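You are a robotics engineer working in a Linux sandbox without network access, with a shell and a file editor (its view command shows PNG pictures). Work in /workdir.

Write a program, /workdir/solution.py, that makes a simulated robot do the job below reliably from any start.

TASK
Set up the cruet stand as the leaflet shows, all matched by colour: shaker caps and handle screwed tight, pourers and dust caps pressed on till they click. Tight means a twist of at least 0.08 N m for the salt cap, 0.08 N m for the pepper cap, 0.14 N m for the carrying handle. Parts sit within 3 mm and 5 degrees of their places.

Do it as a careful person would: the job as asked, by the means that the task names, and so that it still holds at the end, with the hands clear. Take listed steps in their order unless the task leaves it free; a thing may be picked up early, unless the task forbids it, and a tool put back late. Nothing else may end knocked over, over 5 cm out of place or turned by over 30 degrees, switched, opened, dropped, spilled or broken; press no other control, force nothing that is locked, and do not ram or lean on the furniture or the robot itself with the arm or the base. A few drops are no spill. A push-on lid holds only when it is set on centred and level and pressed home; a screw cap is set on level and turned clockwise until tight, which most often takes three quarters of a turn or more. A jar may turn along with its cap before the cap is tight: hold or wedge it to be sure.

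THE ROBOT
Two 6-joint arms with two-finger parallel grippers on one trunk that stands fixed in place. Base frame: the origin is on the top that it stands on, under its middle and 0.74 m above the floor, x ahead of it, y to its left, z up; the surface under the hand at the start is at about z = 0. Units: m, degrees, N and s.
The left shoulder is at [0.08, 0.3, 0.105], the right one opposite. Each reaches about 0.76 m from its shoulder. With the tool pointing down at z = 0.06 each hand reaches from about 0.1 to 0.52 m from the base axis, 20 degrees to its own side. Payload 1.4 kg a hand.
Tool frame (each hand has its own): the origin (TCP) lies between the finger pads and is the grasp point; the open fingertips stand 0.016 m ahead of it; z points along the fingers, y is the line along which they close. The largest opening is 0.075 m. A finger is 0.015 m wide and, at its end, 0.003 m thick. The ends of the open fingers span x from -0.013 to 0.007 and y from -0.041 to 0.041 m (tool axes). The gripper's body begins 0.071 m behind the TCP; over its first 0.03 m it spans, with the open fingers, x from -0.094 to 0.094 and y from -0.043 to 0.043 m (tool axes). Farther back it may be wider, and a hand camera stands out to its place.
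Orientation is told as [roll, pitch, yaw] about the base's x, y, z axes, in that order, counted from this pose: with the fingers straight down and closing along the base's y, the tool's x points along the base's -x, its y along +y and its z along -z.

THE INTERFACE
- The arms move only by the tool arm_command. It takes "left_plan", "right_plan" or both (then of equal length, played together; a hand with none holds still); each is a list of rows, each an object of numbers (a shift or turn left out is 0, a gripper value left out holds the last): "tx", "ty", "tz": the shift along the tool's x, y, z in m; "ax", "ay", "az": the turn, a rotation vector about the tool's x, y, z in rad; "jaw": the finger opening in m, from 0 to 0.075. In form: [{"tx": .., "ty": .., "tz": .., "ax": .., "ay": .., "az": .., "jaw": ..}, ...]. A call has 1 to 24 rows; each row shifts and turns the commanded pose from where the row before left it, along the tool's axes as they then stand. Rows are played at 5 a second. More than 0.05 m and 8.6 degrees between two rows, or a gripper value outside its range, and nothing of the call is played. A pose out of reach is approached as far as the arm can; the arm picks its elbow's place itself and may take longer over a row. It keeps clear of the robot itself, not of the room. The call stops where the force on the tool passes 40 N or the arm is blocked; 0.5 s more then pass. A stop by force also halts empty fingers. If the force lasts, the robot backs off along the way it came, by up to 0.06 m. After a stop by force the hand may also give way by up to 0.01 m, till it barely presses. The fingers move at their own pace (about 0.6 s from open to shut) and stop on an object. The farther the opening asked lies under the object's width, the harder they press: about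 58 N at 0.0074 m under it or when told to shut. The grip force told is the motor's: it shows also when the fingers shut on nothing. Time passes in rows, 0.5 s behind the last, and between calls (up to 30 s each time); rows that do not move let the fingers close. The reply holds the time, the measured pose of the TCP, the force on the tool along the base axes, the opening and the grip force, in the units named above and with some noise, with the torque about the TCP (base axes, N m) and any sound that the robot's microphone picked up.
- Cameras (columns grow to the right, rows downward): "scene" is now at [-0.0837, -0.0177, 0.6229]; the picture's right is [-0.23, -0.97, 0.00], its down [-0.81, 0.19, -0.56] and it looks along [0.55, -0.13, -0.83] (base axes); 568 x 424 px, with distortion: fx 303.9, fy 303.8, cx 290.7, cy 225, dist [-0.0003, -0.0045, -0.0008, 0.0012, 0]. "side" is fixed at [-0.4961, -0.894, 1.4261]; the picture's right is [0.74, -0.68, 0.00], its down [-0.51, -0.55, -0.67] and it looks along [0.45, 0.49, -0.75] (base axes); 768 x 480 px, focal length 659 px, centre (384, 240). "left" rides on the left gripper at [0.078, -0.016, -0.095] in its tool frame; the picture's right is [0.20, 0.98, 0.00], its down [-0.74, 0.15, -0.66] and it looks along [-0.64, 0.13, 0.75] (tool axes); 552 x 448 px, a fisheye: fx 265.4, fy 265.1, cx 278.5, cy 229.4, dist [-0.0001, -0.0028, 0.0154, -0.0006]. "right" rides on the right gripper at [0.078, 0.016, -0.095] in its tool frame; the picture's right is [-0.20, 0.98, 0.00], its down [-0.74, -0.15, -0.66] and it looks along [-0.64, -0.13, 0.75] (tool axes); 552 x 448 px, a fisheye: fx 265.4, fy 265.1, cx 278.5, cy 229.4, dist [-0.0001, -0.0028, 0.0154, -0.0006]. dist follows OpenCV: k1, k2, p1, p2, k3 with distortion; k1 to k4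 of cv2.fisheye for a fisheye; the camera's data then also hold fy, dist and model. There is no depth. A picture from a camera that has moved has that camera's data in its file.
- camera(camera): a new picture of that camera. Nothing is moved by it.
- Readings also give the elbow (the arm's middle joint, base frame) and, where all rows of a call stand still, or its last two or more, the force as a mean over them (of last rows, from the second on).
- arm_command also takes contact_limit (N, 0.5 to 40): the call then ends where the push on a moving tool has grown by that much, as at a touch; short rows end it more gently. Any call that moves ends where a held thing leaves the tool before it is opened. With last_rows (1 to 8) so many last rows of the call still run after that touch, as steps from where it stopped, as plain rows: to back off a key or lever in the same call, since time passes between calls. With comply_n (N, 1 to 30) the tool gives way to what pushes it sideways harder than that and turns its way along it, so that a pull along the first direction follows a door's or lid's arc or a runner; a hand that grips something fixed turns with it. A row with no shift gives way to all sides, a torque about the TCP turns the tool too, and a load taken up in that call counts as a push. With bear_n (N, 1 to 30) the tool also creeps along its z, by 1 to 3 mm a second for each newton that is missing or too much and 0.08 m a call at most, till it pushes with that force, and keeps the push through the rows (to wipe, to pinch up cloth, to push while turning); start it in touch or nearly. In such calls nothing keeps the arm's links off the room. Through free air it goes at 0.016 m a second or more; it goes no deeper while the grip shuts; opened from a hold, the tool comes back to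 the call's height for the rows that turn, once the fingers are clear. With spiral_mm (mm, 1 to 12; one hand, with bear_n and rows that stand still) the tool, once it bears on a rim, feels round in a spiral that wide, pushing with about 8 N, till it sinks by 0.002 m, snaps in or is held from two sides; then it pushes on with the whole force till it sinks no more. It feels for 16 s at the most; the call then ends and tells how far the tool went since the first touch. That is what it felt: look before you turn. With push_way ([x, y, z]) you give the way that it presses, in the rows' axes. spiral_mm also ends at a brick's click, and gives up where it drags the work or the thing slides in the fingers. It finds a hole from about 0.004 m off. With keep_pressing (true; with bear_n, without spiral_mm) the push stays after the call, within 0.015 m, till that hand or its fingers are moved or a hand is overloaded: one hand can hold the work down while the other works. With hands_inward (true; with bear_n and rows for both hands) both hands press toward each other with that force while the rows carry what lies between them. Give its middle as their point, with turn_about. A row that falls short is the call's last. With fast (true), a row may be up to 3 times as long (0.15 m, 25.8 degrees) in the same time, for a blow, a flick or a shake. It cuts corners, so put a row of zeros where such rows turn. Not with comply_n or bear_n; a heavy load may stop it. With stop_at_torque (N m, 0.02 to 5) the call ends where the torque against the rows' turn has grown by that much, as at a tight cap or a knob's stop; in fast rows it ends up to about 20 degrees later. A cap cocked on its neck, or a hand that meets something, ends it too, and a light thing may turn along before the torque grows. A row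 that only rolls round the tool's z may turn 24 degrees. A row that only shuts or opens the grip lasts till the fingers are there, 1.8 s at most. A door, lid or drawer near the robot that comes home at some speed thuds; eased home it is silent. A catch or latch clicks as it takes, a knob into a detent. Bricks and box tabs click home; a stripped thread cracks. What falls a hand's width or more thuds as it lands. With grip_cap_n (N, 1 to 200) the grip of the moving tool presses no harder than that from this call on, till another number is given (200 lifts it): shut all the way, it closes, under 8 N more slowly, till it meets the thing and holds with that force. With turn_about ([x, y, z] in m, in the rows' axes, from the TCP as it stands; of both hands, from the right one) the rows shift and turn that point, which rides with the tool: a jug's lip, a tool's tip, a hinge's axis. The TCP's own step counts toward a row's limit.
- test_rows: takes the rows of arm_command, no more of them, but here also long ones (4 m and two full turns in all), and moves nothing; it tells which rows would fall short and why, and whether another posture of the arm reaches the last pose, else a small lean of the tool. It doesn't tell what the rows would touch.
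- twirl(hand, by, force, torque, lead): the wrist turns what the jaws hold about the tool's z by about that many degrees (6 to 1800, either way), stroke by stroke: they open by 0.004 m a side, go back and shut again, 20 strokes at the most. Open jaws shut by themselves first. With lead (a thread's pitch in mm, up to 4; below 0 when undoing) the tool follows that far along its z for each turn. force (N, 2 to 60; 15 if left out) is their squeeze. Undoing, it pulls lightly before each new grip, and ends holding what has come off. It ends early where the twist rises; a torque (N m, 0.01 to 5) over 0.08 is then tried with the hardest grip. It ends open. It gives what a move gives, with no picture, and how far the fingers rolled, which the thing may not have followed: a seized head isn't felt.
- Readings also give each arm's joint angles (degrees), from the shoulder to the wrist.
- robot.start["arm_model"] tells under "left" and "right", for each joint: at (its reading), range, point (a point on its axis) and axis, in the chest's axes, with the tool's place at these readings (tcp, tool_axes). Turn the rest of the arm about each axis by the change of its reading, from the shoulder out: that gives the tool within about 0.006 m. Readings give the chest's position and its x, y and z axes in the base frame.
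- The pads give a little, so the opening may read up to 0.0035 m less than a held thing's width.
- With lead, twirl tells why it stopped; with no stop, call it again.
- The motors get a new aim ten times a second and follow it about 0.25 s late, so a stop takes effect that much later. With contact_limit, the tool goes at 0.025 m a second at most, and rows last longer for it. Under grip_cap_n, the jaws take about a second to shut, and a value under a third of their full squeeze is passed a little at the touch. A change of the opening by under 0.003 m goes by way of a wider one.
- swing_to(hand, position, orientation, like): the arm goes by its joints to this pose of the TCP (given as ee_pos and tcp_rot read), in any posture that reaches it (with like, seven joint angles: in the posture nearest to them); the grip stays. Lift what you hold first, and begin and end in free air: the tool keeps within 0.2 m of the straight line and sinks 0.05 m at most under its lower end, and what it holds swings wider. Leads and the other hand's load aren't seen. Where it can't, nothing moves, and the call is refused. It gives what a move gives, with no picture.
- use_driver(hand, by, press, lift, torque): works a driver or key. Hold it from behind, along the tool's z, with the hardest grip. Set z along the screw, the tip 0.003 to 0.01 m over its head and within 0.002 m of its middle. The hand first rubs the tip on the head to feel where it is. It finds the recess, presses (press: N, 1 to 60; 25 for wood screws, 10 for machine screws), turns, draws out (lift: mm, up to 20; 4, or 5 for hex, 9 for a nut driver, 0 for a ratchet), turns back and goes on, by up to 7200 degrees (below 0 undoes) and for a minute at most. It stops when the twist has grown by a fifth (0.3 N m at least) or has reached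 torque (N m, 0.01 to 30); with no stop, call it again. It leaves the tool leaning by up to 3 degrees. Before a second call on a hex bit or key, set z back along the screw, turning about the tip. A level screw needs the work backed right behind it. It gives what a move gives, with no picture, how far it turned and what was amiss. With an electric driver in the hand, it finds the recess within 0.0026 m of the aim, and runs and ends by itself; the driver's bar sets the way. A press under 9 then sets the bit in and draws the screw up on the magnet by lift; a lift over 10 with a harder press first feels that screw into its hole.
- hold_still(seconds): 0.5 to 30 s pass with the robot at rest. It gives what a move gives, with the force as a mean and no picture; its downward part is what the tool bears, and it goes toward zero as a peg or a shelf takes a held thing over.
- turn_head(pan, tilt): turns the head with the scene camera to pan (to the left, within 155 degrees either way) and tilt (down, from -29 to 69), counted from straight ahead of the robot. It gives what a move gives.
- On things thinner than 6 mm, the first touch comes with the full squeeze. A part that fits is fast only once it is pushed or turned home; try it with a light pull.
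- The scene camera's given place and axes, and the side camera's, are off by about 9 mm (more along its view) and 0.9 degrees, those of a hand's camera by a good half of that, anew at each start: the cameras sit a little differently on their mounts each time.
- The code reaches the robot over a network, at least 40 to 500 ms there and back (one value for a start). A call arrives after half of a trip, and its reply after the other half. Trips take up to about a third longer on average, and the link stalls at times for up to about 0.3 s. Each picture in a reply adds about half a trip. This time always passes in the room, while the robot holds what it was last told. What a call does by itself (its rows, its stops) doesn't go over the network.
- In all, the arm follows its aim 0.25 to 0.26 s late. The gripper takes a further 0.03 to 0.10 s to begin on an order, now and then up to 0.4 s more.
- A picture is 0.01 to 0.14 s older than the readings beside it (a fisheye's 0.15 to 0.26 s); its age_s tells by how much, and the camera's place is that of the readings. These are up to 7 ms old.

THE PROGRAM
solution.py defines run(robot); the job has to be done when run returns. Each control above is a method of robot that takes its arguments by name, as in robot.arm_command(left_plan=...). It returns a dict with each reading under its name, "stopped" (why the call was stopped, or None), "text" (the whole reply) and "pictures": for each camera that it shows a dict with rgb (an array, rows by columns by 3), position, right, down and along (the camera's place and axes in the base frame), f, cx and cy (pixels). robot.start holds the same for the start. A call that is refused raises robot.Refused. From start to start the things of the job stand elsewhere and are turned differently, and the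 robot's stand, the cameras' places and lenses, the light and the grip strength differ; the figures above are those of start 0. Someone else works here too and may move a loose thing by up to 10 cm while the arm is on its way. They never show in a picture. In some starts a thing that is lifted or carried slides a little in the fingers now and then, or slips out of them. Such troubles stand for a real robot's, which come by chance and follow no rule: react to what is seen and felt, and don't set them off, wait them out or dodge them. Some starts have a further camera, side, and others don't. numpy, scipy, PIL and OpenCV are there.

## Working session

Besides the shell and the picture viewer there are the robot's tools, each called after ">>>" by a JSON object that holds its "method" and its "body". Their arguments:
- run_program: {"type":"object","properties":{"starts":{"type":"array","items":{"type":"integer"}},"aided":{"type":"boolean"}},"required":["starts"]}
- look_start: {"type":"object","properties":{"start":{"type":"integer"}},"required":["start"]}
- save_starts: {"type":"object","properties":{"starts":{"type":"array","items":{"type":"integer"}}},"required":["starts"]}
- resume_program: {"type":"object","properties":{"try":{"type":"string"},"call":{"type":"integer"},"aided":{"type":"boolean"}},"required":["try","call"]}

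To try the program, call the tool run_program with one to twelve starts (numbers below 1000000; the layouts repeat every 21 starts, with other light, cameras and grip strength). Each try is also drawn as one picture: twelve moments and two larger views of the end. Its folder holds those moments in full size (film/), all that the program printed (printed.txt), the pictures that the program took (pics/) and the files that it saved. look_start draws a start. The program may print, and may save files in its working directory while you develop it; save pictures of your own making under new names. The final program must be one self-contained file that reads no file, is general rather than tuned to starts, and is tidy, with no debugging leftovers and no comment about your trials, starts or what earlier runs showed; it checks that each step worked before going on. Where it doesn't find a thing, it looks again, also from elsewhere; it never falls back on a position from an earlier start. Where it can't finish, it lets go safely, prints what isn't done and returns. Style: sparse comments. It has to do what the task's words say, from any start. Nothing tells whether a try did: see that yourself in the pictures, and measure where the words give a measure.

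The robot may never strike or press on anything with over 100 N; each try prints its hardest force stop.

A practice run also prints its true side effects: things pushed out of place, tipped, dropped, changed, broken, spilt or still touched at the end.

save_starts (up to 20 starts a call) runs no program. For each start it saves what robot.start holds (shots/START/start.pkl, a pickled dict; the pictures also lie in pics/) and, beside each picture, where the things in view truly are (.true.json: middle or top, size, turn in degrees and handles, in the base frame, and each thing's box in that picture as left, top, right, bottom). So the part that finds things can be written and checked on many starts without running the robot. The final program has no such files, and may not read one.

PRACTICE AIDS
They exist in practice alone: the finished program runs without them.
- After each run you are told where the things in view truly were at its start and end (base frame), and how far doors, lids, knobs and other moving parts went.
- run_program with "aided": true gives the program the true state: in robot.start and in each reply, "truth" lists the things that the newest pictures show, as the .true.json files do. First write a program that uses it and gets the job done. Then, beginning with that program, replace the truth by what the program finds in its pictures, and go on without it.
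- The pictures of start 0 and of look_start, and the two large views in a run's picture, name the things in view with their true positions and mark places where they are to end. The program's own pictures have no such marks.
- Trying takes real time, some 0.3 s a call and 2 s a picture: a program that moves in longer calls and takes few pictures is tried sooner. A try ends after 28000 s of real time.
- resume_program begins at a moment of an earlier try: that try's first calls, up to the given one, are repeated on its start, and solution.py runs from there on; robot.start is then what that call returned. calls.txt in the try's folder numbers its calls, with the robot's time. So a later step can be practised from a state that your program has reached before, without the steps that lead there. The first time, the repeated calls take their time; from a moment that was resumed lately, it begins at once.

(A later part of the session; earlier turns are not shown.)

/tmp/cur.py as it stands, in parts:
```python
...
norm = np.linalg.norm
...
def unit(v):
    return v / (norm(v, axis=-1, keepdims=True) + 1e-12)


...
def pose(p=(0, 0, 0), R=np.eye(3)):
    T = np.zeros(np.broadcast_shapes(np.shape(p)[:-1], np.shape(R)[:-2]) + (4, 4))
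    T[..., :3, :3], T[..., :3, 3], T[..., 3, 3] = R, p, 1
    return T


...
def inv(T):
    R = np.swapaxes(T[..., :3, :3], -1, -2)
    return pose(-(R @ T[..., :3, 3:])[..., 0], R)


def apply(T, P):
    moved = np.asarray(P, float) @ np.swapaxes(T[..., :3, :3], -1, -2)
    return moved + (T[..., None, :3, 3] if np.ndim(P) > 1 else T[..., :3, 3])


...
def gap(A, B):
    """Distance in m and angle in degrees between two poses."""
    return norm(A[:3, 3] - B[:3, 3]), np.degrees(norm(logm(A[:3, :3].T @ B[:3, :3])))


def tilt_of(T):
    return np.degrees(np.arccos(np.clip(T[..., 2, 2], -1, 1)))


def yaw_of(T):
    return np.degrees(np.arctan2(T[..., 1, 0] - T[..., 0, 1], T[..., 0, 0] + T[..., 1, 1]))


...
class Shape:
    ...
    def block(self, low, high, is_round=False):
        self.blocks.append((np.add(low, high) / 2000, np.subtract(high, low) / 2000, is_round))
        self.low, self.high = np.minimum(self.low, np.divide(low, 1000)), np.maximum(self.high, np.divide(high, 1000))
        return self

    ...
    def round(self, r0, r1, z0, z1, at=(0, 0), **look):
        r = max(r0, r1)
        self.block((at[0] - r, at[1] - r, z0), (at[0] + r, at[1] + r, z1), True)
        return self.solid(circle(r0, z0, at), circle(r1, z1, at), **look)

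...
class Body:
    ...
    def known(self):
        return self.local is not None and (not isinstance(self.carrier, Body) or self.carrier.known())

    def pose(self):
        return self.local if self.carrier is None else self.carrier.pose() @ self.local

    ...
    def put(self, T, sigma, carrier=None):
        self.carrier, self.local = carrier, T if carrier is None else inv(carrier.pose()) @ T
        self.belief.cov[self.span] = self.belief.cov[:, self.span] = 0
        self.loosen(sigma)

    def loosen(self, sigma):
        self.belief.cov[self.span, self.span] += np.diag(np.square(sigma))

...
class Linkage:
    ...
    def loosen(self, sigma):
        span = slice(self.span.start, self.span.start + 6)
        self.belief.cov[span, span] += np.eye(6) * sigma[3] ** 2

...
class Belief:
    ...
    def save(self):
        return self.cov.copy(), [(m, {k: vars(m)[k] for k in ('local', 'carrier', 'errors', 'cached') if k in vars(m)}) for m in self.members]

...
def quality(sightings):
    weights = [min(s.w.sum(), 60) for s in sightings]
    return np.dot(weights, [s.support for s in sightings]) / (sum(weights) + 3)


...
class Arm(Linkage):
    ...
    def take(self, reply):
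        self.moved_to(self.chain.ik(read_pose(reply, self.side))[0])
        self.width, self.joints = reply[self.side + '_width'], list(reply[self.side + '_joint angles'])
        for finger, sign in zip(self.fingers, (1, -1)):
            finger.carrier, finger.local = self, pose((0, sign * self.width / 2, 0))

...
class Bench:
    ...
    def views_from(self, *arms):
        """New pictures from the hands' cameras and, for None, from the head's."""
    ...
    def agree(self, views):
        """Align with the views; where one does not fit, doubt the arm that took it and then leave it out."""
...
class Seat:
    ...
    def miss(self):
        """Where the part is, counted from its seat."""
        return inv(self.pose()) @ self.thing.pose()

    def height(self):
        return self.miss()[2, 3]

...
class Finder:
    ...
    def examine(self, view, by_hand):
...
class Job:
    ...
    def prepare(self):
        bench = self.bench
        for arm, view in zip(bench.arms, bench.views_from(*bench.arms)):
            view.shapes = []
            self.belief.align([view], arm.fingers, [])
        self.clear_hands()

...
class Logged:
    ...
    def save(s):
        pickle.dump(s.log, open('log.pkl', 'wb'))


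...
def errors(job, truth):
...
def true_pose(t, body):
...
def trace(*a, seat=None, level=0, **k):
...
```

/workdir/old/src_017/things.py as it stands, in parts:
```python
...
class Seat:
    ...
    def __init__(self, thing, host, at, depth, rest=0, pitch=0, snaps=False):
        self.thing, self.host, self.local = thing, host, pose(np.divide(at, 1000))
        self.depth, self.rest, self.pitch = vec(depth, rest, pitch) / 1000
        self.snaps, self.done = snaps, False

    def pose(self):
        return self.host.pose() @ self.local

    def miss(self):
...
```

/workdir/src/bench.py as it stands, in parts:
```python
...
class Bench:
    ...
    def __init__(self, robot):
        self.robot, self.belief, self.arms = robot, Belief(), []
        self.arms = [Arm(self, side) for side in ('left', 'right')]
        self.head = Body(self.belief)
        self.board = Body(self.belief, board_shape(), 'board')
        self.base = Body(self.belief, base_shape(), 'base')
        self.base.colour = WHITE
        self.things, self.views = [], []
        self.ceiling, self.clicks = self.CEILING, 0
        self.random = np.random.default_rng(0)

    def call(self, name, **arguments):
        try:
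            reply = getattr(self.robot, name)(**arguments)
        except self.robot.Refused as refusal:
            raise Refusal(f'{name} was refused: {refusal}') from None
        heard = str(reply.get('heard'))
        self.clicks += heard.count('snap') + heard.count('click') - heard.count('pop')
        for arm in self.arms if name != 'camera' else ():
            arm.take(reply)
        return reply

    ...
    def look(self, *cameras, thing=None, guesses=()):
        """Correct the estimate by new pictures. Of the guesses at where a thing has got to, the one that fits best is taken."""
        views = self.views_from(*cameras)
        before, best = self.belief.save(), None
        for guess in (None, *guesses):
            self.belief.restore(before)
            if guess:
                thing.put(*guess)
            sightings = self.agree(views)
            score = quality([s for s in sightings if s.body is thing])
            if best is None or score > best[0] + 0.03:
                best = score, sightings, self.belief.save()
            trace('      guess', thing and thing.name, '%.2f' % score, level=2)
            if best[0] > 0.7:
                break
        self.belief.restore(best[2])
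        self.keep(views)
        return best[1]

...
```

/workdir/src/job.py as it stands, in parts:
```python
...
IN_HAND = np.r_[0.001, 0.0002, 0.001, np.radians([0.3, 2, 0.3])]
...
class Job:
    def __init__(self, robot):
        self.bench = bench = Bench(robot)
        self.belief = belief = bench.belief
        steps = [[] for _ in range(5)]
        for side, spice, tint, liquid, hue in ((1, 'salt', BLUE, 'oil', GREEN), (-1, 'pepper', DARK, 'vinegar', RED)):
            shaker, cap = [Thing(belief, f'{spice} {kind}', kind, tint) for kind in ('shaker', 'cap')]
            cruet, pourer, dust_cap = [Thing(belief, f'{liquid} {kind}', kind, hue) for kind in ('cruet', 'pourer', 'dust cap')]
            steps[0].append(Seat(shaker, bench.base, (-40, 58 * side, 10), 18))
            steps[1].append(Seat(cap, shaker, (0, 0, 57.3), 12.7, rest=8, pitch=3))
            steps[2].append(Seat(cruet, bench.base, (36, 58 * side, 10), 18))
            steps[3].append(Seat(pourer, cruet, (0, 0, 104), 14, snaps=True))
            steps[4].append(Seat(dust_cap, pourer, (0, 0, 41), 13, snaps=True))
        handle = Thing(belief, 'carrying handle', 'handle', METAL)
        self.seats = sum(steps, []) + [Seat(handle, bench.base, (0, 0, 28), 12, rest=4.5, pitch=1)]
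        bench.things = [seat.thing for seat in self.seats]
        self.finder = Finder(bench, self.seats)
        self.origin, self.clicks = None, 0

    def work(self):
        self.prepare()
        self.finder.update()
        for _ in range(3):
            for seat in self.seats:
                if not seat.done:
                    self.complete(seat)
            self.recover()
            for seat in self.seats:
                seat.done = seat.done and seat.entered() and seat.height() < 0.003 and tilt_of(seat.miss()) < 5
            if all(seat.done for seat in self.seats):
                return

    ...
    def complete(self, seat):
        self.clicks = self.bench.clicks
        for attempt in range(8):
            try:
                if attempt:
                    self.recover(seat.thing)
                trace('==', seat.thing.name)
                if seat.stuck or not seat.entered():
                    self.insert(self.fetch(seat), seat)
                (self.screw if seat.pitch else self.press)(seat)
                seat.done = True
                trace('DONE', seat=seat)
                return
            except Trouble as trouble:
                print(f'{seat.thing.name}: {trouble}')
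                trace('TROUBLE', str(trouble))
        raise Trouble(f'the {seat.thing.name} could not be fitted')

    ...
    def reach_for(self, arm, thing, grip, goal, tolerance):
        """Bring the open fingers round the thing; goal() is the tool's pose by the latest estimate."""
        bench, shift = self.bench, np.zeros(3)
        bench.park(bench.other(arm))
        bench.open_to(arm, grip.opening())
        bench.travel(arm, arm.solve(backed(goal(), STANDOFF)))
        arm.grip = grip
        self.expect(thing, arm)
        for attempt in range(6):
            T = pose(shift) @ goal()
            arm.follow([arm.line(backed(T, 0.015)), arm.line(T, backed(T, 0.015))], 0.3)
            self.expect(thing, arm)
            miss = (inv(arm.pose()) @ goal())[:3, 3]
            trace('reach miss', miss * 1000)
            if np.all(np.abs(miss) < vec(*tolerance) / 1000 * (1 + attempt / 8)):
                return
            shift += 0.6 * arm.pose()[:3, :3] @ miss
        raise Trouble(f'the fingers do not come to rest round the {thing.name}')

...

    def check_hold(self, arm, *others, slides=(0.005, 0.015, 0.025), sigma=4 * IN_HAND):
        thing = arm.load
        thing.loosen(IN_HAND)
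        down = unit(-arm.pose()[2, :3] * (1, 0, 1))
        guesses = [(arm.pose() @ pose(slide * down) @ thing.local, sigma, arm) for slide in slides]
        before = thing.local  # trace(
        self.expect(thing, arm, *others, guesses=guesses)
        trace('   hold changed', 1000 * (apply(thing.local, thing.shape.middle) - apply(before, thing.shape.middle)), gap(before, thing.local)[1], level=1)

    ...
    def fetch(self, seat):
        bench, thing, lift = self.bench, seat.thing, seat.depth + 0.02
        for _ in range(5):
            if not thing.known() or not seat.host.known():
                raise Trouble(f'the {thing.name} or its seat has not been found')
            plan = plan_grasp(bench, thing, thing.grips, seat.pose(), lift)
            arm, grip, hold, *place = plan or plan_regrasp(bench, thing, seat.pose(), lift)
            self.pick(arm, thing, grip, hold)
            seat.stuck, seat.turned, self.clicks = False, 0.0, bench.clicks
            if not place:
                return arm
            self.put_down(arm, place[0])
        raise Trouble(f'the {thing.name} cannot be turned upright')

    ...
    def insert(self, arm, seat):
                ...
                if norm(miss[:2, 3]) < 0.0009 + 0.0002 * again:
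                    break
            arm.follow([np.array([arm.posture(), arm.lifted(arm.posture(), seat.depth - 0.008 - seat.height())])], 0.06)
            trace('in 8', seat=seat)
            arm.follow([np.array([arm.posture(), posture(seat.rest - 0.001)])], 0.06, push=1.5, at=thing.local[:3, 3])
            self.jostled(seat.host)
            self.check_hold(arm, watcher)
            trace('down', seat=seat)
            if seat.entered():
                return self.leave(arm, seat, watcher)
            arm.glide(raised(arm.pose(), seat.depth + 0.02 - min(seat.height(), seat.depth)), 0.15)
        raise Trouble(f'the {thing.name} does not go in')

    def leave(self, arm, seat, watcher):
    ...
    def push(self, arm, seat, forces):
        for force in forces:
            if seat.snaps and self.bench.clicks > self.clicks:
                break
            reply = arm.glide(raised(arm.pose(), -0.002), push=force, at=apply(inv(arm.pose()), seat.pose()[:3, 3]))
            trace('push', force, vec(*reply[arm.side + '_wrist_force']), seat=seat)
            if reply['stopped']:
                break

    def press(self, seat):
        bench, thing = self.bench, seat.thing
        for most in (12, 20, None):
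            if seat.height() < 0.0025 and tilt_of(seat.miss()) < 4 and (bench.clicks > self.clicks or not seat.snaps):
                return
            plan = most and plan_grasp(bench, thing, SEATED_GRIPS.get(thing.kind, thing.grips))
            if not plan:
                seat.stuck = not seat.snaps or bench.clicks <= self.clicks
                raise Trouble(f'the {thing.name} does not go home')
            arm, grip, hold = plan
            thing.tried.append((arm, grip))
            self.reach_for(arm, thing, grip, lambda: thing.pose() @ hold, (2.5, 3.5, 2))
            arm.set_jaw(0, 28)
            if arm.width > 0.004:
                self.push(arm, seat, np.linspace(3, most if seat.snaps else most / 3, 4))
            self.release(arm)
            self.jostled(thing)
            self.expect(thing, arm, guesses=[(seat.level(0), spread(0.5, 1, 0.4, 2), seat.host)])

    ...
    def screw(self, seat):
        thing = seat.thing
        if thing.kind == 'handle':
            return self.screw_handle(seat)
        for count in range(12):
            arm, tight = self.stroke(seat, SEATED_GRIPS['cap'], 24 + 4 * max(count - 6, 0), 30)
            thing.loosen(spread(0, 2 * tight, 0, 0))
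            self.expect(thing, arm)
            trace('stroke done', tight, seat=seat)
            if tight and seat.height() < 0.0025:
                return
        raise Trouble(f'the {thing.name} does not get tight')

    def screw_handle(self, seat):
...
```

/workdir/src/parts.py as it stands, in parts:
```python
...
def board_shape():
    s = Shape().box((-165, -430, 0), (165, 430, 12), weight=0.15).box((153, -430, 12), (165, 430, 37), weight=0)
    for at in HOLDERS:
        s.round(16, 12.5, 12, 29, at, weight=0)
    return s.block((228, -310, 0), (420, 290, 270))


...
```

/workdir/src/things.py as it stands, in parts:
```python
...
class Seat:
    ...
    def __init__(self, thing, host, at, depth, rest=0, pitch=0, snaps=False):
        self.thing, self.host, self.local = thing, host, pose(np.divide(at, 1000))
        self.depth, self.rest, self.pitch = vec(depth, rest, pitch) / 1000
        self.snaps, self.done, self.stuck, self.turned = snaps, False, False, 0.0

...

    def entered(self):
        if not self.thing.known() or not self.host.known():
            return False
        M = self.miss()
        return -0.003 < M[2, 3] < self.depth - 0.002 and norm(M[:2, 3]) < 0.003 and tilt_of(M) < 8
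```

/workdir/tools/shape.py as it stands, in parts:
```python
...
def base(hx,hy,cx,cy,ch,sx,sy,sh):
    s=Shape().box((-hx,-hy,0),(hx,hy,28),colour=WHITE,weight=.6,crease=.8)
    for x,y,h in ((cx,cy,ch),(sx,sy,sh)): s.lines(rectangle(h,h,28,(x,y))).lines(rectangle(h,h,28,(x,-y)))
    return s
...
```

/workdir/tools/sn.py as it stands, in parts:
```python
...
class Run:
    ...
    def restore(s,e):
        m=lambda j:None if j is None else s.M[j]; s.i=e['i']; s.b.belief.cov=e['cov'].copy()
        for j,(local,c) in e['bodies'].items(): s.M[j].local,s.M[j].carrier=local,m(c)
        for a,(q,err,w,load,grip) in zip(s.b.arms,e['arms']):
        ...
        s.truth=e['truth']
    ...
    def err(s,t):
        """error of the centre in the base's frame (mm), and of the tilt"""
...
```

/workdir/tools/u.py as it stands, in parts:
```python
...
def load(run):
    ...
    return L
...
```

```bash
cd /workdir/tools; cat > h1.py <<'E'
from sn import *
import sys
for n in (88,89,92,93,95,97,98,99,100,101):
    R=Run(f'020_start{n}'); out=[]
    for k in (0,10,30,60,100,len(R.S)-1):
        if k>=len(R.S): continue
        R.restore(R.S[k]); b=R.b
        if 'cruet base' not in R.truth or 'cruet board' not in R.truth: continue
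        tb=inv(true_pose(R.truth['cruet board'],b.board))@true_pose(R.truth['cruet base'],b.base)
        d=(b.base.local[:3,3]-tb[:3,3])*1000
        out.append('%5.1f %5.1f %4.1f |'%(d[0],d[1],yaw_of(b.base.local)-yaw_of(tb)))
    print(n,*out)
E
python3 h1.py
```

```text
88   1.1  -0.2 -0.0 |   0.8  -0.3 -0.0 |   1.0  -0.2  0.1 |   1.1  -0.3 -0.1 |   1.0  -0.4 -0.2 |   0.1   0.4 -0.4 |
89  -0.2  -0.3  0.1 |  -0.1  -0.9  0.1 |  -0.1  -0.7  0.1 |   0.4   0.1 -0.0 |   0.1  -0.4 -0.2 |  -2.9  -1.8  1.7 |
92  -5.4   0.8  0.0 |  -5.3   0.1 -0.0 |  -5.4   0.9  0.1 |  -4.7   1.0 -0.1 |  -5.1   1.1 -0.1 |  -5.3   0.8 -0.3 |
93   0.4   0.8  0.0 |   0.8   0.2 -0.0 |   0.4   0.6  0.0 |   0.2  -0.2 -0.1 |   0.4   0.1 -0.2 |  -1.4  -0.6  0.8 |
95  -5.0   0.4  0.1 |  -5.3  -0.0  0.0 |  -5.4  -0.0  0.0 |  -6.2   0.4  0.1 |  -5.4   0.5 -0.1 |  -6.2  -0.1 -0.0 |
97   0.8  -1.3 -0.1 |   0.7  -1.8  0.0 |   0.2  -1.1 -0.1 |   0.5  -1.1 -0.1 |   0.7  -1.1  0.1 |  -0.1  -1.1 -0.5 |
98   0.5   0.2 -0.1 |   0.5   0.1 -0.1 |   0.3   0.4 -0.0 |   0.4   0.3 -0.1 |   0.3   0.3 -0.2 |   0.3  -0.3 -0.2 |
99  -1.7  -1.3 -0.4 |  -0.9  -1.5 -0.4 |  -0.6  -1.5 -0.4 |   0.1  -1.9 -0.4 |   0.0  -1.7 -0.3 |   0.1  -0.8  0.0 |
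100  -3.0  -0.6  0.0 |  -3.0  -1.1  0.0 |  -3.0  -0.8  0.0 |  -2.3  -0.7 -0.2 |  -2.1  -1.7 -0.3 |  -3.9  -0.5 -0.4 |
101  -3.9   0.5  0.1 |  -4.0   0.5  0.0 |  -4.4   0.6 -0.1 |  -3.9   1.2 -0.2 |  -3.0   1.3 -0.3 |  -3.8   1.5 -0.4 |
```

```bash
cd /workdir/tools; cat f1.py f1.sh; cat p1.py; cat ed.py
```

```text
"""finder on logged survey views: f1.py [-v] RUN..."""
import os
os.environ['OPENBLAS_NUM_THREADS']='1'
from u import *
draw=dots
use('geo','vision','parts','belief','arm','bench','things','plan','find','job','dev')
cv2.setNumThreads(1); time.sleep=lambda s:None
V=[a[2:] for a in sys.argv if a.startswith('-v')]
def trace(*a,**k):
    if V and V[0] in ' '.join(map(str,a)): print(*[np.round(x) if isinstance(x,np.ndarray) and np.abs(x).max(initial=0)>5 else x for x in a])
SHOW=[int(x) for a in sys.argv if a.startswith('-s') for x in a[2:].split(',')]; ims=[]
def overlay(job,view,rgb,arm,S=1.0):
    im=cv2.resize(bright(rgb,.8),None,fx=S,fy=S,interpolation=cv2.INTER_CUBIC); b=job.bench
    for s in b.belief.sightings([view],b.scene(),b.scene()): draw(im,s.uv,(0,255,255) if plausible(s.judge()) else (255,0,255),S,.8)
    if arm: im=im[::-1,::-1]
    return np.pad(im,((0,int(450*S)-len(im)),(0,int(570*S)-im.shape[1]),(0,0)))
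if __name__=='__main__':
  for run in [a for a in sys.argv[1:] if a[0]!='-']:
    L=load(run); truth={}
    end=([i for i,x in enumerate(L) if x[0]=='turn_head']+[22,22])[2]
    for n,k,r in L[:end]:
        for t in r.get('truth',[]): truth[t['name']]=t
    class Rp:
        start=L[0][2]; i=0
        def camera(s,camera): return L[s.i][2] if s.i else L[1+(camera=='right')][2]
    r=Rp(); job=Job(r); b=job.bench; job.clear_hands=lambda:None; job.prepare(); t0=time.process_time(); print('==',run)
    for r.i in range(3,end):
        n,k,rep=L[r.i]
        if n=='turn_head': b.head.local=None
        if 'left_ee_pos' in rep: [a.take(rep) for a in b.arms]
        if n=='camera' and L[r.i+1][0]!='camera':
            arm={'left':b.arms[0],'right':b.arms[1]}.get(k['camera'])
            view=b.views_from(arm)[0]; job.finder.examine(view,arm is not None)
            if r.i in SHOW: ims.append(overlay(job,view,rep['pictures'][k['camera']]['rgb'],arm))
            print(r.i,k['camera'],'%.0fs'%(time.process_time()-t0),errors(job,truth))
  if ims: tile(ims,3)
(python3 f1.py 017_start{23,25,26,28,31} > /tmp/a.txt &  python3 f1.py 017_start{34,37,38} 014_start{3,4,6} > /tmp/b.txt; wait); cat /tmp/a.txt /tmp/b.txt | awk '/==/{if(l)print l; printf "%s ",$2; l=""; next} {l=$0; printf "%s ", $NF} END{print l}' | cut -c1-220
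import os
os.environ['OPENBLAS_NUM_THREADS']='1'
from u import *
use('geo','vision','parts','belief','arm','bench','things','plan','find','job','dev')
for n in map(int,sys.argv[1:]):
    job=Job(Still(n)); b=job.bench; b.ceiling=0; from_truth(job,truths(n)); out=[]; t0=time.time()
    for a in b.arms: a.moved_to(b.rest_posture(a))
    for s in job.seats:
        t=s.thing
        for k in range(5):
            p=plan_grasp(b,t,t.grips,s.pose(),s.depth+.02)
            if p: break
            t1=time.time()
            try: arm,grip,hold,place=plan_regrasp(b,t,s.pose(),s.depth+.02)
            except Trouble: break
            out.append(f"({arm.side[0]}{grip.lean}>{place[:2,3]} t{tilt_of(place):.0f} {time.time()-t1:.0f}s)"); t.put(place,np.zeros(6),b.board)
        out.append(f"{p[0].side[0]}{p[1].lean}/{p[1].height*1000:.0f}" if p else 'NONE')
        s.thing.put(s.pose(),np.zeros(6),s.host)
        if s.pitch:
            a,g,h,ang=plan_stroke(b,s,SEATED_GRIPS[t.kind]); out.append(f"[{a.side[0]}{g.lean}/{g.height*1000:.0f}:{ang}]")
        if t.kind=='pourer':
            p=plan_grasp(b,t,SEATED_GRIPS['pourer']); out.append(f"[{p[0].side[0]}{p[1].lean}]" if p else '[NONE]')
    r=[]
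    for yaw in range(0,180,15) if os.environ.get("RING") else ():
        t.put(s.pose()@rotation(yaw),np.zeros(6),s.host)
        try: a,g,h,ang=plan_stroke(b,s,RING_GRIPS); r.append(f"{a.side[0]}{g.lean}:{ang}")
        except Trouble: r.append('NONE')
    print(n,' '.join(out),'%.1fs'%(time.time()-t0)); r and print("    ring",*r)
def sub(f,a,b,n=1):
    p=f'/workdir/src/{f}.py'; s=open(p).read(); assert s.count(a)>=1,(f,a); open(p,'w').write(s.replace(a,b) if n==0 else s.replace(a,b,n))
def cut(f,a,b,new):
    p=f'/workdir/src/{f}.py'; s=open(p).read(); i=s.index(a); j=s.index(b,i); open(p,'w').write(s[:i]+new+s[j:])
```

```bash
cd /workdir/tools; cat > h2.py <<'E'
"""board bias after the logged survey"""
from f1 import *
for run in sys.argv[1:]:
    L=load(run); truth={}
    end=([i for i,x in enumerate(L) if x[0]=='turn_head']+[22,22])[1:][0]
    end=[i for i,x in enumerate(L) if x[0]=='turn_head' and i>12][0]
    for n,k,r in L[:end]:
        for t in r.get('truth',[]): truth[t['name']]=t
    class Rp:
        start=L[0][2]; i=0
        def camera(s,camera): return L[s.i][2] if s.i else L[1+(camera=='right')][2]
    r=Rp(); job=Job(r); b=job.bench; job.clear_hands=lambda:None; job.prepare(); out=[]
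    for r.i in range(3,end):
        n,k,rep=L[r.i]
        if n=='turn_head': b.head.local=None
        if 'left_ee_pos' in rep: [a.take(rep) for a in b.arms]
        if n=='camera' and L[r.i+1][0]!='camera':
            arm={'left':b.arms[0],'right':b.arms[1]}.get(k['camera'])
            view=b.views_from(arm)[0]; job.finder.examine(view,arm is not None)
            out.append('%.1f'%(1000*b.base.local[0,3]-40))
    print(run[9:],*out,'|',errors(job,truth),flush=True)
E
(python3 h2.py 020_start{92,95,100} > /tmp/a.txt & python3 h2.py 020_start{101,88,99} > /tmp/b.txt; wait); cat /tmp/a.txt /tmp/b.txt
./e <<'E'
sub('parts',"(165, 430, 12), weight=0.15)","(165, 430, 12), weight=0.15, crease=0.15)")
E
(python3 h2.py 020_start{92,95,100} > /tmp/a.txt & python3 h2.py 020_start{101,88,99} > /tmp/b.txt; wait); cat /tmp/a.txt /tmp/b.txt
```

```text
92 -5.0 -5.4 -5.5 -5.4 -5.4 -5.4 -5.4 | oct*1 vct*2 ssr*1 psr*1 opr*1 vpr*3 scp*1 pcp*2 odcp*2 vdcp*3 che*6
95 -5.0 -5.4 -5.4 -5.4 -5.3 -5.2 -5.3 -5.2 -5.1 -5.0 | oct*1 vct*1 ssr*1 psr*2 opr*2 vpr*2 scp*2 pcp*2 odcp*3 vdcp*2 che*6
100 -3.7 -4.0 -3.8 -3.7 -3.6 -3.5 -3.0 | oct*1 vct*1 ssr*1 psr*1 opr*2 vpr*1 scp*2 pcp*0 odcp*2 vdcp*2 che*2
101 -4.5 -4.3 -4.4 -4.3 -3.9 -4.0 -3.9 | oct*1 vct*2 ssr*1 psr*1 opr*1 vpr*3 scp*1 pcp*3 odcp*1 vdcp*3 che*4
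88 1.0 0.9 1.0 0.9 0.8 1.0 1.0 1.1 1.1 1.1 1.1 1.1 1.1 1.1 1.0 1.1 | oct*2 vct*3 ssr*1 psr*2 opr*2 vpr*3 scp*2 pcp*5 odcp*2 vdcp*4 che*7
99 -2.3 -2.1 -2.1 -2.0 -2.0 -1.7 -1.7 -1.7 | oct*2 vct*2 ssr*1 psr*3 opr*2 vpr*3 scp*2 pcp*2 odcp*3 vdcp*3 che*16
92 0.5 0.4 0.2 0.4 0.4 0.4 0.4 | oct*1 vct*2 ssr*1 psr*1 opr*1 vpr*3 scp*1 pcp*2 odcp*2 vdcp*3 che*12
95 0.5 0.4 0.4 0.6 0.6 0.7 0.7 0.7 0.8 0.8 | oct*1 vct*1 ssr*1 psr*2 opr*2 vpr*2 scp*2 pcp*2 odcp*3 vdcp*2 che*6
100 1.0 0.8 0.9 0.9 1.1 1.1 0.9 | oct*1 vct*1 ssr*1 psr*1 opr*2 vpr*1 scp*2 pcp*0 odcp*2 vdcp*2 che*2
101 0.7 0.9 0.9 1.2 1.2 1.2 1.2 | oct*1 vct*2 ssr*1 psr*1 opr*1 vpr*3 scp*1 pcp*3 odcp*2 vdcp*3 che*4
88 0.3 0.5 0.7 0.6 0.7 0.8 0.9 1.0 1.0 1.0 1.0 1.0 1.0 1.0 1.0 1.0 | oct*2 vct*3 ssr*1 psr*2 opr*2 vpr*3 scp*2 pcp*5 odcp*2 vdcp*4 che*6
99 -0.0 0.3 0.2 0.4 0.4 0.1 0.1 0.3 | oct*2 vct*2 ssr*1 psr*3 opr*2 vpr*3 scp*2 pcp*2 odcp*3 vdcp*3 che*16
```

```bash
cd /workdir/tools; (python3 p1.py 0 1 2 3 4 5 6 7 8 9 10 > /tmp/p_a0.txt & python3 p1.py 11 12 13 14 15 16 17 18 19 20 > /tmp/p_b0.txt; wait)
./e <<'E'
sub('parts',"    return s.block((228, -310, 0), (420, 290, 270))","    return s.block((-168, -433, 0), (168, 433, 11)).block((228, -310, 0), (420, 290, 270))")
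sub('bench',"""        self.ceiling, self.clicks = self.CEILING, 0
""","""        self.ceiling, self.fitting = self.CEILING, None
""")
sub('bench',"""        self.clicks += heard.count('snap') + heard.count('click') - heard.count('pop')
""","""        if self.fitting:
            self.fitting.clicks += heard.count('snap') + heard.count('click') - heard.count('pop')
""")
cut('bench',"        before, best = self.belief.save(), None\n        for guess in (None","            trace('      guess'","""        before, best, extents = self.belief.save(), None, []
        for guess in (None, *guesses):
            self.belief.restore(before)
            if guess:
                thing.put(*guess)
            sightings = self.agree(views)
            own = [s for s in sightings if s.body is thing]
            extents.append(1 + sum(s.w.sum() for s in own))
            score = quality(own) * np.sqrt(min(extents[-1] / extents[0], 1))
            if best is None or score > best[0] + 0.04:
                best = score, sightings, self.belief.save()
""")
sub('things',"self.snaps, self.done, self.stuck, self.turned = snaps, False, False, 0.0","self.snaps, self.done = snaps, False\n        self.reset()\n\n    def reset(self):\n        self.stuck, self.turned, self.clicks = False, 0.0, 0")
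cut('things',"    def entered(self):","tilt_of(M) < 8","""    def clicked(self):
        return self.snaps and self.clicks > 0

    def entered(self, slack=2):
        if not self.thing.known() or not self.host.known():
            return False
        M = self.miss()
        return -0.003 * slack < M[2, 3] < self.depth - 0.002 and norm(M[:2, 3]) < 0.003 * slack and """)
sub('things',"tilt_of(M) < 8","""tilt_of(M) < 8 * slack

    def home(self):
        if self.snaps:
            return self.entered() and self.clicked() and self.height() < 0.005
        return self.entered() and self.height() < 0.0028 and tilt_of(self.miss()) < 4.5""")
sub('job',"self.origin, self.clicks = None, 0","self.origin = None")
sub('job',"seat.done = seat.done and seat.entered() and seat.height() < 0.003 and tilt_of(seat.miss()) < 5","seat.done = seat.done and seat.home()")
sub('job',"        self.clicks = self.bench.clicks\n","        self.bench.fitting = seat\n")
sub('job',"seat.stuck, seat.turned, self.clicks = False, 0.0, bench.clicks","seat.reset()")
sub('job',"""            if seat.entered():
                return self.leave(""","""            if seat.clicked() or seat.entered(1):
                return self.leave(""")
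sub('job',"if seat.snaps and self.bench.clicks > self.clicks:","if seat.clicked():")
sub('job',"if seat.height() < 0.0025 and tilt_of(seat.miss()) < 4 and (bench.clicks > self.clicks or not seat.snaps):","if seat.home():")
sub('job',"seat.stuck = not seat.snaps or bench.clicks <= self.clicks","seat.stuck = not seat.clicked()")
sub('job',"""            if tight and seat.height() < 0.0025:
                return
""","""            if tight and seat.height() < 0.0025:
                return
        seat.stuck = seat.height() > 0.006
""")
sub('job',"""                return
            shift += 0.6""","""                return
            if attempt and miss[2] > 0.006:
                break
            shift += 0.6""")
cut('job',"    def check_hold(","        before = thing.local  # trace(","""    def check_hold(self, arm, *others, slides=(0.005, 0.015, 0.025), sigma=IN_HAND * (4, 4, 4, 2, 1.5, 2)):
        thing = arm.load
        thing.loosen(IN_HAND)
        down = unit(-arm.pose()[2, :3] * (1, 0, 1))
        slides = [s for s in (*slides, *np.negative(slides) * len(others)) if 0 < abs(s) < 0.6 * thing.shape.high[2]]
        guesses = [(arm.pose() @ pose(slide * down) @ thing.local, sigma, arm) for slide in slides]
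""")
E
grep -n "slides" ../src/job.py
(python3 p1.py 0 1 2 3 4 5 6 7 8 9 10 > /tmp/p_a1.txt & python3 p1.py 11 12 13 14 15 16 17 18 19 20 > /tmp/p_b1.txt; wait)
for k in 0 1; do cat /tmp/p_a$k.txt /tmp/p_b$k.txt | sed -E 's/ [0-9.]+s\)/)/g; s/ [0-9.]+s$//' > /tmp/p_$k.txt; done; diff /tmp/p_0.txt /tmp/p_1.txt; grep -c NONE /tmp/p_1.txt
```

```text
87:        self.check_hold(arm, None, slides=np.arange(0, 0.7 * arm.load.shape.high[2], 0.01), sigma=spread(2, 3, 6, 6))
194:    def check_hold(self, arm, *others, slides=(0.005, 0.015, 0.025), sigma=IN_HAND * (4, 4, 4, 2, 1.5, 2)):
198:        slides = [s for s in (*slides, *np.negative(slides) * len(others)) if 0 < abs(s) < 0.6 * thing.shape.high[2]]
199:        guesses = [(arm.pose() @ pose(slide * down) @ thing.local, sigma, arm) for slide in slides]
13c13
< 12 l30/34 r10/34 l10/8 [l10/6:180] r10/8 [r10/6:160] l20/55 r20/55 l30/21 [l30] r30/21 [r30] l30/11 r30/11 r50/176 [l80/105:90]
---
> 12 l30/34 r10/34 l10/6 [l10/6:180] r10/8 [r10/6:160] l20/55 r20/55 l30/21 [l30] r30/21 [r30] l30/11 r30/11 r50/176 [l80/105:90]
15c15
< 14 l10/34 r10/34 l10/6 [l10/6:180] r10/8 [r10/6:160] l20/55 r20/55 l30/23 [l30] r30/23 [r30] l30/11 r30/8 l80/100 [l80/105:90]
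---
> 14 l10/34 r10/34 l10/8 [l10/6:180] r10/8 [r10/6:160] l20/55 r20/55 l30/23 [l30] r30/23 [r30] l30/11 r30/8 l80/100 [l80/105:90]
18c18
< 17 l0/34 l20/34 l10/8 [l10/6:190] l20/8 [l10/6:160] l10/55 l40/55 l20/23 [l30] r50/21 [l30] l30/11 l30/11 l80/100 [l80/105:100]
---
> 17 l0/34 l20/34 l10/8 [l10/6:190] l30/8 [l10/6:160] l10/55 l40/55 l20/23 [l30] r50/21 [l30] l30/11 l30/11 l80/100 [l80/105:100]
0
```

```bash
cd /workdir/tools; ./e <<'E'
cut('job',"    def check_hold(","        before = thing.local  # trace(","""    def check_hold(self, arm, *others, slides=None, sigma=IN_HAND * (4, 4, 4, 2, 1.5, 2)):
        \"\"\"Look at the load, which may have slid down in the fingers or, as a second camera can tell, up.\"\"\"
        thing, down = arm.load, unit(-arm.pose()[2, :3] * (1, 0, 1))
        thing.loosen(IN_HAND)
        if slides is None:
            slides = [way * slide for slide in (0.005, 0.015, 0.025) for way in (1, -1)[:1 + len(others)] if slide < 0.6 * thing.shape.high[2]]
        guesses = [(arm.pose() @ pose(slide * down) @ thing.local, sigma, arm) for slide in slides]
""")
E
cat > h3.py <<'E'
"""check_hold on snapshots in the current code, with and without a simulated slide: h3.py SLIDE_MM RUN.."""
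from sn import *
import sys
slide=float(sys.argv[1])/1000; step=int(os.environ.get('STEP',1)); n=bad=0
for run in sys.argv[2:]:
    R=Run('020_start'+run); k=0
    for e in R.S:
        cams,thing,guesses=R.restore(e)
        if thing is None or not isinstance(thing.carrier,Arm) or not guesses or thing.name not in R.truth: continue
        if run=='99' and e['i']>800 and slide: continue
        k+=1
        if k%step: continue
        arm=thing.carrier; others=cams[1:]
        if abs(slide)>0.65*thing.shape.high[2] or slide<0 and not others: continue
        def once(s):
            R.restore(e); down=unit(-arm.pose()[2,:3]*(1,0,1)); thing.local=pose(-s*down)@thing.local; before=thing.local
            try: R.job.check_hold(arm,*others); note=''
            except Trouble as t: note='TROUBLE'
            return before,thing.local,note,R.err(thing)
        b0,a0,n0,e0=once(0)
        mid=lambda L:apply(L,thing.shape.middle)
        if not slide:
            d=1000*norm(mid(a0)-mid(b0)); n+=1
            if d>3 or n0: bad+=1; print(run,e['i'],thing.name,len(cams),'moved %.1f rot %.1f'%(d,gap(a0,b0)[1]),'err',e0[0].round(1),'%.1f'%e0[1],n0,flush=True)
        else:
            b1,a1,n1,e1=once(slide); d=1000*norm(mid(a1)-mid(a0)); n+=1
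            if d>2.5 or n1: bad+=1; print(run,e['i'],thing.name,len(cams),'off %.1f rot %.1f'%(d,gap(a0,a1)[1]),n1,flush=True)
print(bad,'of',n)
E
time (python3 h3.py 0 99 100 98 > /tmp/a.txt & python3 h3.py 0 88 89 92 101 > /tmp/b.txt; wait); cat /tmp/a.txt /tmp/b.txt
```

```text
99 143 salt cap 2 moved 3.1 rot 0.4 err [ 0.5 -0.7  0.5] -0.7 
99 777 carrying handle 1 moved 3.6 rot 1.2 err [ 7.1  2.8 -1. ] -0.5 
99 783 carrying handle 2 moved 30.1 rot 1.3 err [ 1.2 -0.3  1. ] 0.1 
99 792 carrying handle 2 moved 26.7 rot 0.6 err [ 1.7  0.3 -5. ] -0.2 
99 801 carrying handle 2 moved 32.1 rot 0.6 err [1.  0.5 0.1] -0.1 
99 811 carrying handle 2 moved 30.3 rot 0.6 err [ 1.3  0.7 -0.3] 0.2 
99 815 carrying handle 2 moved 28.7 rot 0.3 err [ 0.   0.4 -3.6] -0.1 
99 822 carrying handle 2 moved 32.7 rot 0.4 err [0.5 0.2 0.4] -0.1 
99 826 carrying handle 2 moved 32.6 rot 0.3 err [-0.1 -0.6  0.3] 0.0 
99 836 carrying handle 2 moved 32.1 rot 0.5 err [ 1.   0.5 -0.4] -0.3 
99 844 carrying handle 2 moved 33.4 rot 0.7 err [ 1.   0.4 -0.7] -0.1 
99 854 carrying handle 2 moved 33.0 rot 0.5 err [ 0.  -0.  -1.8] 0.3 
99 863 carrying handle 2 moved 32.4 rot 0.4 err [ 0.5  0.4 -5. ] 1.0 
99 870 carrying handle 2 moved 18.8 rot 0.2 err [  0.    0.2 -18.5] 0.3 
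99 879 carrying handle 2 moved 30.1 rot 0.8 err [-0.1  0.5 -5.8] 0.3 
99 884 carrying handle 2 moved 16.9 rot 0.1 err [ -0.5  -0.3 -18.3] 0.1 
99 900 carrying handle 2 moved 22.6 rot 1.1 err [ -0.8  -1.  -13.1] 0.1 
99 921 carrying handle 2 moved 34.3 rot 1.4 err [ 1.3  1.  -1.6] 1.4 
99 930 carrying handle 2 moved 34.7 rot 0.3 err [-0.2 -0.6  0.5] 0.8 
99 937 carrying handle 2 moved 34.9 rot 1.1 err [1.6 0.8 0.6] -0.8 
99 942 carrying handle 2 moved 35.3 rot 0.8 err [0.5 1.1 1. ] -0.3 
99 946 carrying handle 2 moved 34.3 rot 0.4 err [-0.4 -0.3  0.8] -0.2 
99 950 carrying handle 2 moved 29.6 rot 0.7 err [ 0.2 -0.2 -3.7] 0.1 
99 954 carrying handle 2 moved 34.4 rot 1.0 err [1.2 1.1 0.9] -1.6 
99 960 carrying handle 2 moved 34.3 rot 0.2 err [-0.4 -0.5 -1.1] 0.1 
99 969 carrying handle 2 moved 8.3 rot 2.8 err [  7.9   4.  -30.8] -0.8 
99 980 carrying handle 2 moved 3.3 rot 1.6 err [ 13.8   6.5 -42.2] -5.5 
99 988 carrying handle 2 moved 27.7 rot 4.5 err [ -1.7  -0.8 -16.2] 0.2 
100 45 salt shaker 2 moved 3.2 rot 1.4 err [ 0.2 -0.3  1.2] 0.6 
100 500 vinegar cruet 1 moved 5.1 rot 0.7 err [1.  0.2 1.2] 0.7 
100 635 oil dust cap 2 moved 4.1 rot 0.9 err [0.3 0.3 1.1] -2.2 
31 of 221
88 66 salt shaker 1 moved 4.2 rot 1.6 err [ 0.1  2.9 -1.5] 1.5 
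88 73 salt shaker 2 moved 3.3 rot 0.8 err [ 0.7 -0.3  1.3] 0.3 
88 104 pepper shaker 1 moved 3.3 rot 1.0 err [ 2.8 -0.8 -0.2] 0.9 
88 658 oil dust cap 2 moved 3.9 rot 0.4 err [ 1.2 -0.6 -0.3] -1.4 
89 486 vinegar cruet 1 moved 5.4 rot 1.0 err [ 0.6 -1.4  1.4] -0.5 
89 633 oil dust cap 2 moved 3.4 rot 0.9 err [1.6 0.3 0.5] -0.6 
89 699 carrying handle 1 moved 3.9 rot 3.4 err [ 2.7 -0.1  3.7] -0.1 
89 714 carrying handle 2 moved 4.4 rot 1.9 err [-0.4  0.4  0.4] -0.2 
92 35 salt shaker 1 moved 3.5 rot 1.1 err [ 3.4  0.  -0.7] 0.7 
92 37 salt shaker 1 moved 3.8 rot 2.9 err [ 1.7 -0.  -0.3] 1.0 
92 454 oil cruet 2 moved 4.2 rot 1.1 err [ 1.6  0.  -0.1] -0.0 
92 633 oil dust cap 2 moved 3.3 rot 0.6 err [ 0.9 -0.3  0.6] -1.2 
92 728 carrying handle 2 moved 4.5 rot 2.1 err [ 0.5 -0.3  0.3] -0.2 
101 39 salt shaker 1 moved 3.9 rot 3.2 err [ 0.2 -0.7  1.4] 0.8 
101 101 pepper shaker 2 moved 4.5 rot 0.3 err [-0.2  0.1  0.3] -0.4 
101 347 pepper cap 2 moved 3.1 rot 0.4 err [0.7 0.1 0.5] -0.7 
101 615 vinegar pourer 1 moved 3.2 rot 4.2 err [-2.1 -1.4  2.1] 2.5 
101 664 oil dust cap 2 moved 5.0 rot 1.2 err [0.9 0.4 0.3] -2.5 
101 702 vinegar dust cap 2 moved 3.3 rot 0.4 err [ 1.6 -0.5  0.8] -1.8 
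19 of 260
real	4m33.521s
user	8m48.698s
sys	0m2.560s
```

```bash
cd /workdir/tools; time (STEP=2 python3 h3.py 22 88 92 100 > /tmp/a.txt & STEP=2 python3 h3.py 8 89 93 101 > /tmp/b.txt; wait); cat /tmp/a.txt /tmp/b.txt
```

```text
88 126 pepper shaker 2 off 11.4 rot 1.7 
88 736 carrying handle 1 off 4.2 rot 0.4 
92 427 oil cruet 1 off 23.2 rot 1.1 
92 454 oil cruet 2 off 2.7 rot 1.2 
92 467 oil cruet 2 off 14.2 rot 0.2 
100 85 pepper shaker 1 off 3.1 rot 1.3 
100 455 oil cruet 2 off 2.7 rot 1.2 
100 522 vinegar cruet 2 off 17.8 rot 0.7 
8 of 62
89 119 pepper shaker 2 off 7.1 rot 0.4 
89 425 oil cruet 1 off 6.9 rot 2.3 
89 466 oil cruet 2 off 6.4 rot 0.6 
89 644 oil dust cap 2 off 3.2 rot 1.3 
89 699 carrying handle 1 off 4.1 rot 1.3 
89 710 carrying handle 2 off 7.1 rot 0.4 
101 136 salt cap 1 off 2.9 rot 4.6 
101 613 vinegar pourer 1 off 5.2 rot 2.0 
101 738 carrying handle 1 off 7.9 rot 2.4 
9 of 97
real	3m35.794s
user	6m21.580s
sys	0m1.939s
```

View /workdir/start0/pics/000_scene.png

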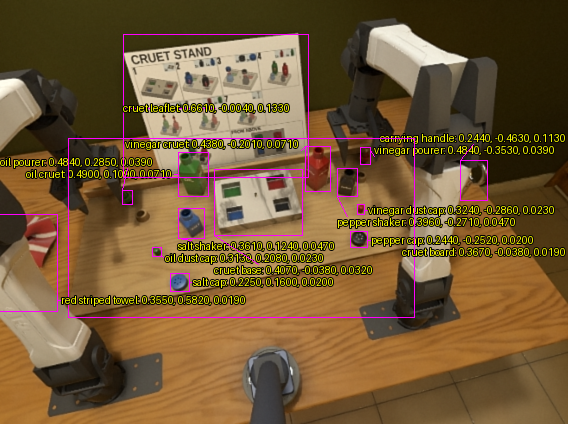

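```bash
cd /workdir; ls runs/020_start89 start0 start0/pics | head -40; head -c 1500 runs/020_start89/calls.txt; tail -5 runs/020_start89/trace.txt; grep -n "stroke" runs/020_start89/trace.txt | tail -12 | cut -c1-200
```

```text
runs/020_start89:
calls.txt
film
film.png
log.pkl
pics
printed.txt
solution.py
trace.txt

start0:
pics

start0/pics:
000_left.json
000_left.png
000_right.json
000_right.png
000_scene.json
000_scene.png
000_side.json
000_side.png
1 0.5 s camera
2 0.7 s camera
3 1.6 s swing_to
4 4.0 s arm_command
5 4.8 s swing_to
6 7.0 s arm_command
7 9.2 s arm_command
8 11.4 s arm_command
9 12.6 s turn_head
10 13.0 s camera
11 22.0 s arm_command
12 22.5 s camera
13 30.6 s arm_command
14 31.0 s camera
15 35.4 s arm_command
16 37.8 s arm_command
17 38.3 s camera
18 43.2 s arm_command
19 43.7 s camera
20 48.4 s arm_command
21 52.5 s arm_command
22 53.0 s camera
23 57.6 s arm_command
24 60.6 s arm_command
25 61.0 s camera
26 65.0 s arm_command
27 67.2 s arm_command
28 67.6 s camera
29 71.2 s arm_command
30 75.1 s arm_command
31 75.5 s camera
32 79.8 s arm_command
33 83.8 s arm_command
34 84.2 s camera
35 88.9 s arm_command
36 92.9 s arm_command
37 93.4 s camera
38 98.4 s arm_command
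39 102.5 s arm_command
40 103.0 s camera
41 108.7 s arm_command
42 109.3 s camera
43 111.2 s turn_head
44 112.1 s swing_to
45 115.5 s arm_command
46 115.9 s camera
47 116.0 s camera
48 117.5 s arm_command
49 119.2 s arm_command
50 119.6 s camera
51 122.4 s arm_command
52 122.8 s camera
53 124.8 s arm_command
54 126.6 s arm_command
55 127.0 s camera
56 131.1 s arm_command
57 131.5 s camera
58 132.5 s camera
59 132.6 s camera
60 134.5 s arm_command
61 140.0 s arm_command
62 140.4 s camera
63 140.5 s camera
64 143.4 s arm_command
65 145.4 s arm_command
66 147.4 s arm_command
67 149.4 s arm_command
68 151.3 s arm_command
69 153.3 s arm_command
70 153.8 s camera
71 153.9 s camera
72 156.8 s arm_command
73 157.6 s swing_to
74 159.5 s arm_command
75 [998 1764s]       sees carrying handle [(np.float64(0.57), np.float64(0.7), np.float64(0.71)), (np.float64(0.64), np.float64(0.66), np.float64(0.91))] 
[998 1764s] stroke done True by 29.9 followed 24.4 total 1416.6 | est [0.1 0.6 1.9] t0.3 y91.3 true [0. 0. 0.] t0 y4
[998 1764s] DONE | est [0.1 0.6 1.9] t0.3 y91.3 true [0. 0. 0.] t0 y4
[1002 1773s] base 0.84 
[1002 1773s] examined oct*0 vct*1 ssr*1 psr*1 opr*1 vpr*1 scp*1 pcp*1 odcp*1 vdcp*1 che*2 cpu179
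1171:[898 1570s] stroke right 80 105.0 90 
1187:[912 1600s] stroke done False by 90.2 followed 90.1 total 1085.2 | est [0.3 0.1 3.1] t0.2 y62.6 true [0. 0. 1.] t0 y-30
1188:[912 1600s] stroke right 80 105.0 90 
1204:[927 1630s] stroke done False by 90.5 followed 89.8 total 1175.0 | est [-0.4  0.3  1.6] t0.3 y-27.2 true [0. 0. 1.] t0 y-120
1205:[927 1630s] stroke right 80 105.0 90 
1221:[941 1657s] stroke done False by 90.1 followed 91.7 total 1266.7 | est [0.5 0.1 2.5] t0.4 y-118.8 true [0. 0. 1.] t0 y150
1222:[941 1657s] stroke right 80 105.0 90 
1238:[956 1687s] stroke done False by 89.4 followed 87.7 total 1354.3 | est [-0.2  0.2  1.7] t0.3 y153.5 true [0. 0. 0.] t0 y61
1239:[956 1687s] stroke right 80 105.0 90 
1255:[970 1716s] stroke done False by 90.2 followed 37.9 total 1392.2 | est [-0.1  0.1  0.5] t0.1 y115.6 true [0. 0. 0.] t0 y17
1256:[970 1716s] stroke left 60 176.0 40 
1282:[998 1764s] stroke done True by 29.9 followed 24.4 total 1416.6 | est [0.1 0.6 1.9] t0.3 y91.3 true [0. 0. 0.] t0 y4
```

```bash
cd /workdir; for n in 89 93 88; do awk '/stroke (left|right) [0-9]+ 176/{p=1} p' runs/020_start$n/trace.txt | grep -E "turn|stroke|reach|width" | cut -c1-150 | sed 's/| est.*true/| true/' | tail -22; echo; done
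```

```text
[970 1716s] stroke left 60 176.0 40 
[976 1732s] reach miss [-0.1  1.8  2.1] 
[977 1738s] width 7.0 6.0 
[978 1739s] turn 2 lag 1.4 M 0.2 w 7.0 | true [0. 0. 0.] t0 y25
[979 1741s] turn 4 lag 1.3 M 0.3 w 7.0 | true [0. 0. 0.] t0 y23
[980 1742s] turn 6 lag 1.8 M 0.2 w 7.0 | true [0. 0. 0.] t0 y22
[981 1744s] turn 8 lag 1.7 M 0.2 w 7.0 | true [0. 0. 0.] t0 y20
[982 1745s] turn 10 lag 1.9 M 0.3 w 7.0 | true [0. 0. 0.] t0 y18
[983 1746s] turn 12 lag 1.3 M 0.3 w 7.0 | true [0. 0. 0.] t0 y16
[984 1748s] turn 14 lag 1.0 M 0.4 w 7.0 | true [0. 0. 0.] t0 y14
[985 1749s] turn 16 lag 1.4 M 0.4 w 7.1 | true [0. 0. 0.] t0 y13
[986 1750s] turn 18 lag 1.5 M 0.4 w 7.0 | true [0. 0. 0.] t0 y11
[987 1752s] turn 20 lag 1.3 M 0.4 w 7.1 | true [0. 0. 0.] t0 y8
[988 1753s] turn 22 lag 1.1 M 0.4 w 7.1 | true [0. 0. 0.] t0 y6
[989 1754s] turn 24 lag 1.3 M 0.4 w 7.1 | true [0. 0. 0.] t0 y5
[990 1756s] turn 26 lag 1.9 M 1.0 w 7.3 | true [0. 0. 0.] t0 y4
[991 1757s] turn 28 lag 3.1 M 1.5 w 7.5 | true [0. 0. 0.] t0 y5
[992 1759s] turn 30 lag 3.7 M 1.7 w 7.5 | true [0. 0. 0.] t0 y4
[998 1764s] stroke done True by 29.9 followed 24.4 total 1416.6 | true [0. 0. 0.] t0 y4

[1062 2002s] stroke left 50 176.0 40 
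[1068 2015s] reach miss [ 4.6 -1.4  2.6] 
[1070 2018s] reach miss [-0.7 -0.  -0.6] 
[1071 2024s] width 7.4 6.0 
[1072 2026s] turn 2 lag 0.9 M 0.2 w 7.4 | true [-1.  0.  0.] t0 y-147
[1073 2027s] turn 4 lag 1.3 M 0.3 w 7.4 | true [0. 0. 0.] t0 y-147
[1074 2028s] turn 6 lag 1.6 M 0.4 w 7.4 | true [-1.  0.  0.] t0 y-148
[1075 2030s] turn 8 lag 1.8 M 0.4 w 7.4 | true [0. 0. 0.] t0 y-149
[1076 2032s] turn 10 lag 1.9 M 0.4 w 7.4 | true [-1.  0.  0.] t0 y-151
[1077 2033s] turn 12 lag 2.0 M 0.4 w 7.4 | true [-1.  0.  0.] t0 y-153
[1078 2034s] turn 14 lag 2.0 M 0.4 w 7.4 | true [-1.  0.  0.] t0 y-155
[1079 2036s] turn 16 lag 1.7 M 0.4 w 7.4 | true [-1.  0.  0.] t0 y-157
[1080 2037s] turn 18 lag 1.8 M 0.4 w 7.4 | true [0. 0. 0.] t0 y-159
[1081 2039s] turn 20 lag 2.6 M 0.8 w 7.4 | true [0. 0. 0.] t0 y-159
[1082 2040s] turn 22 lag 3.7 M 1.5 w 7.8 | true [0. 0. 0.] t0 y-158
[1088 2046s] stroke done True by 22.9 followed 15.8 total 1383.9 | true [0. 0. 0.] t0 y-158

[996 1924s] stroke right 40 176.0 40 
[1003 1943s] reach miss [3.1 0.1 6.3] 
[1005 1946s] reach miss [-1.9  1.5 -2. ] 
[1006 1952s] width 7.6 6.0 
[1007 1953s] turn 2 lag 0.6 M 0.2 w 7.6 | true [0. 0. 0.] t0 y-7
[1008 1955s] turn 4 lag 0.9 M 0.2 w 7.6 | true [0. 0. 0.] t0 y-8
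[1009 1956s] turn 6 lag 1.0 M 0.2 w 7.6 | true [0. 0. 0.] t0 y-10
[1010 1958s] turn 8 lag 0.8 M 0.3 w 7.6 | true [0. 0. 0.] t0 y-12
[1011 1959s] turn 10 lag 1.4 M 0.3 w 7.6 | true [0. 0. 0.] t0 y-13
[1012 1961s] turn 12 lag 1.2 M 0.3 w 7.6 | true [0. 0. 0.] t0 y-15
[1013 1962s] turn 14 lag 1.5 M 0.3 w 7.6 | true [0. 0. 0.] t0 y-17
[1014 1964s] turn 16 lag 1.5 M 0.4 w 7.6 | true [0. 0. 0.] t0 y-18
[1015 1965s] turn 18 lag 1.7 M 0.3 w 7.6 | true [0. 0. 0.] t0 y-20
[1016 1967s] turn 20 lag 1.6 M 0.4 w 7.6 | true [0. 0. 0.] t0 y-22
[1017 1968s] turn 22 lag 1.6 M 0.3 w 7.6 | true [0. 0. 0.] t0 y-24
[1018 1970s] turn 24 lag 2.0 M 0.4 w 7.6 | true [0. 0. 0.] t0 y-25
[1019 1971s] turn 26 lag 2.8 M 0.6 w 7.6 | true [0. 0. 0.] t0 y-26
[1020 1972s] turn 28 lag 4.2 M 1.0 w 7.6 | true [0. 0. 0.] t0 y-26
[1026 1978s] stroke done True by 28.0 followed 28.4 total 1395.7 | true [0. 0. 0.] t0 y-26
```

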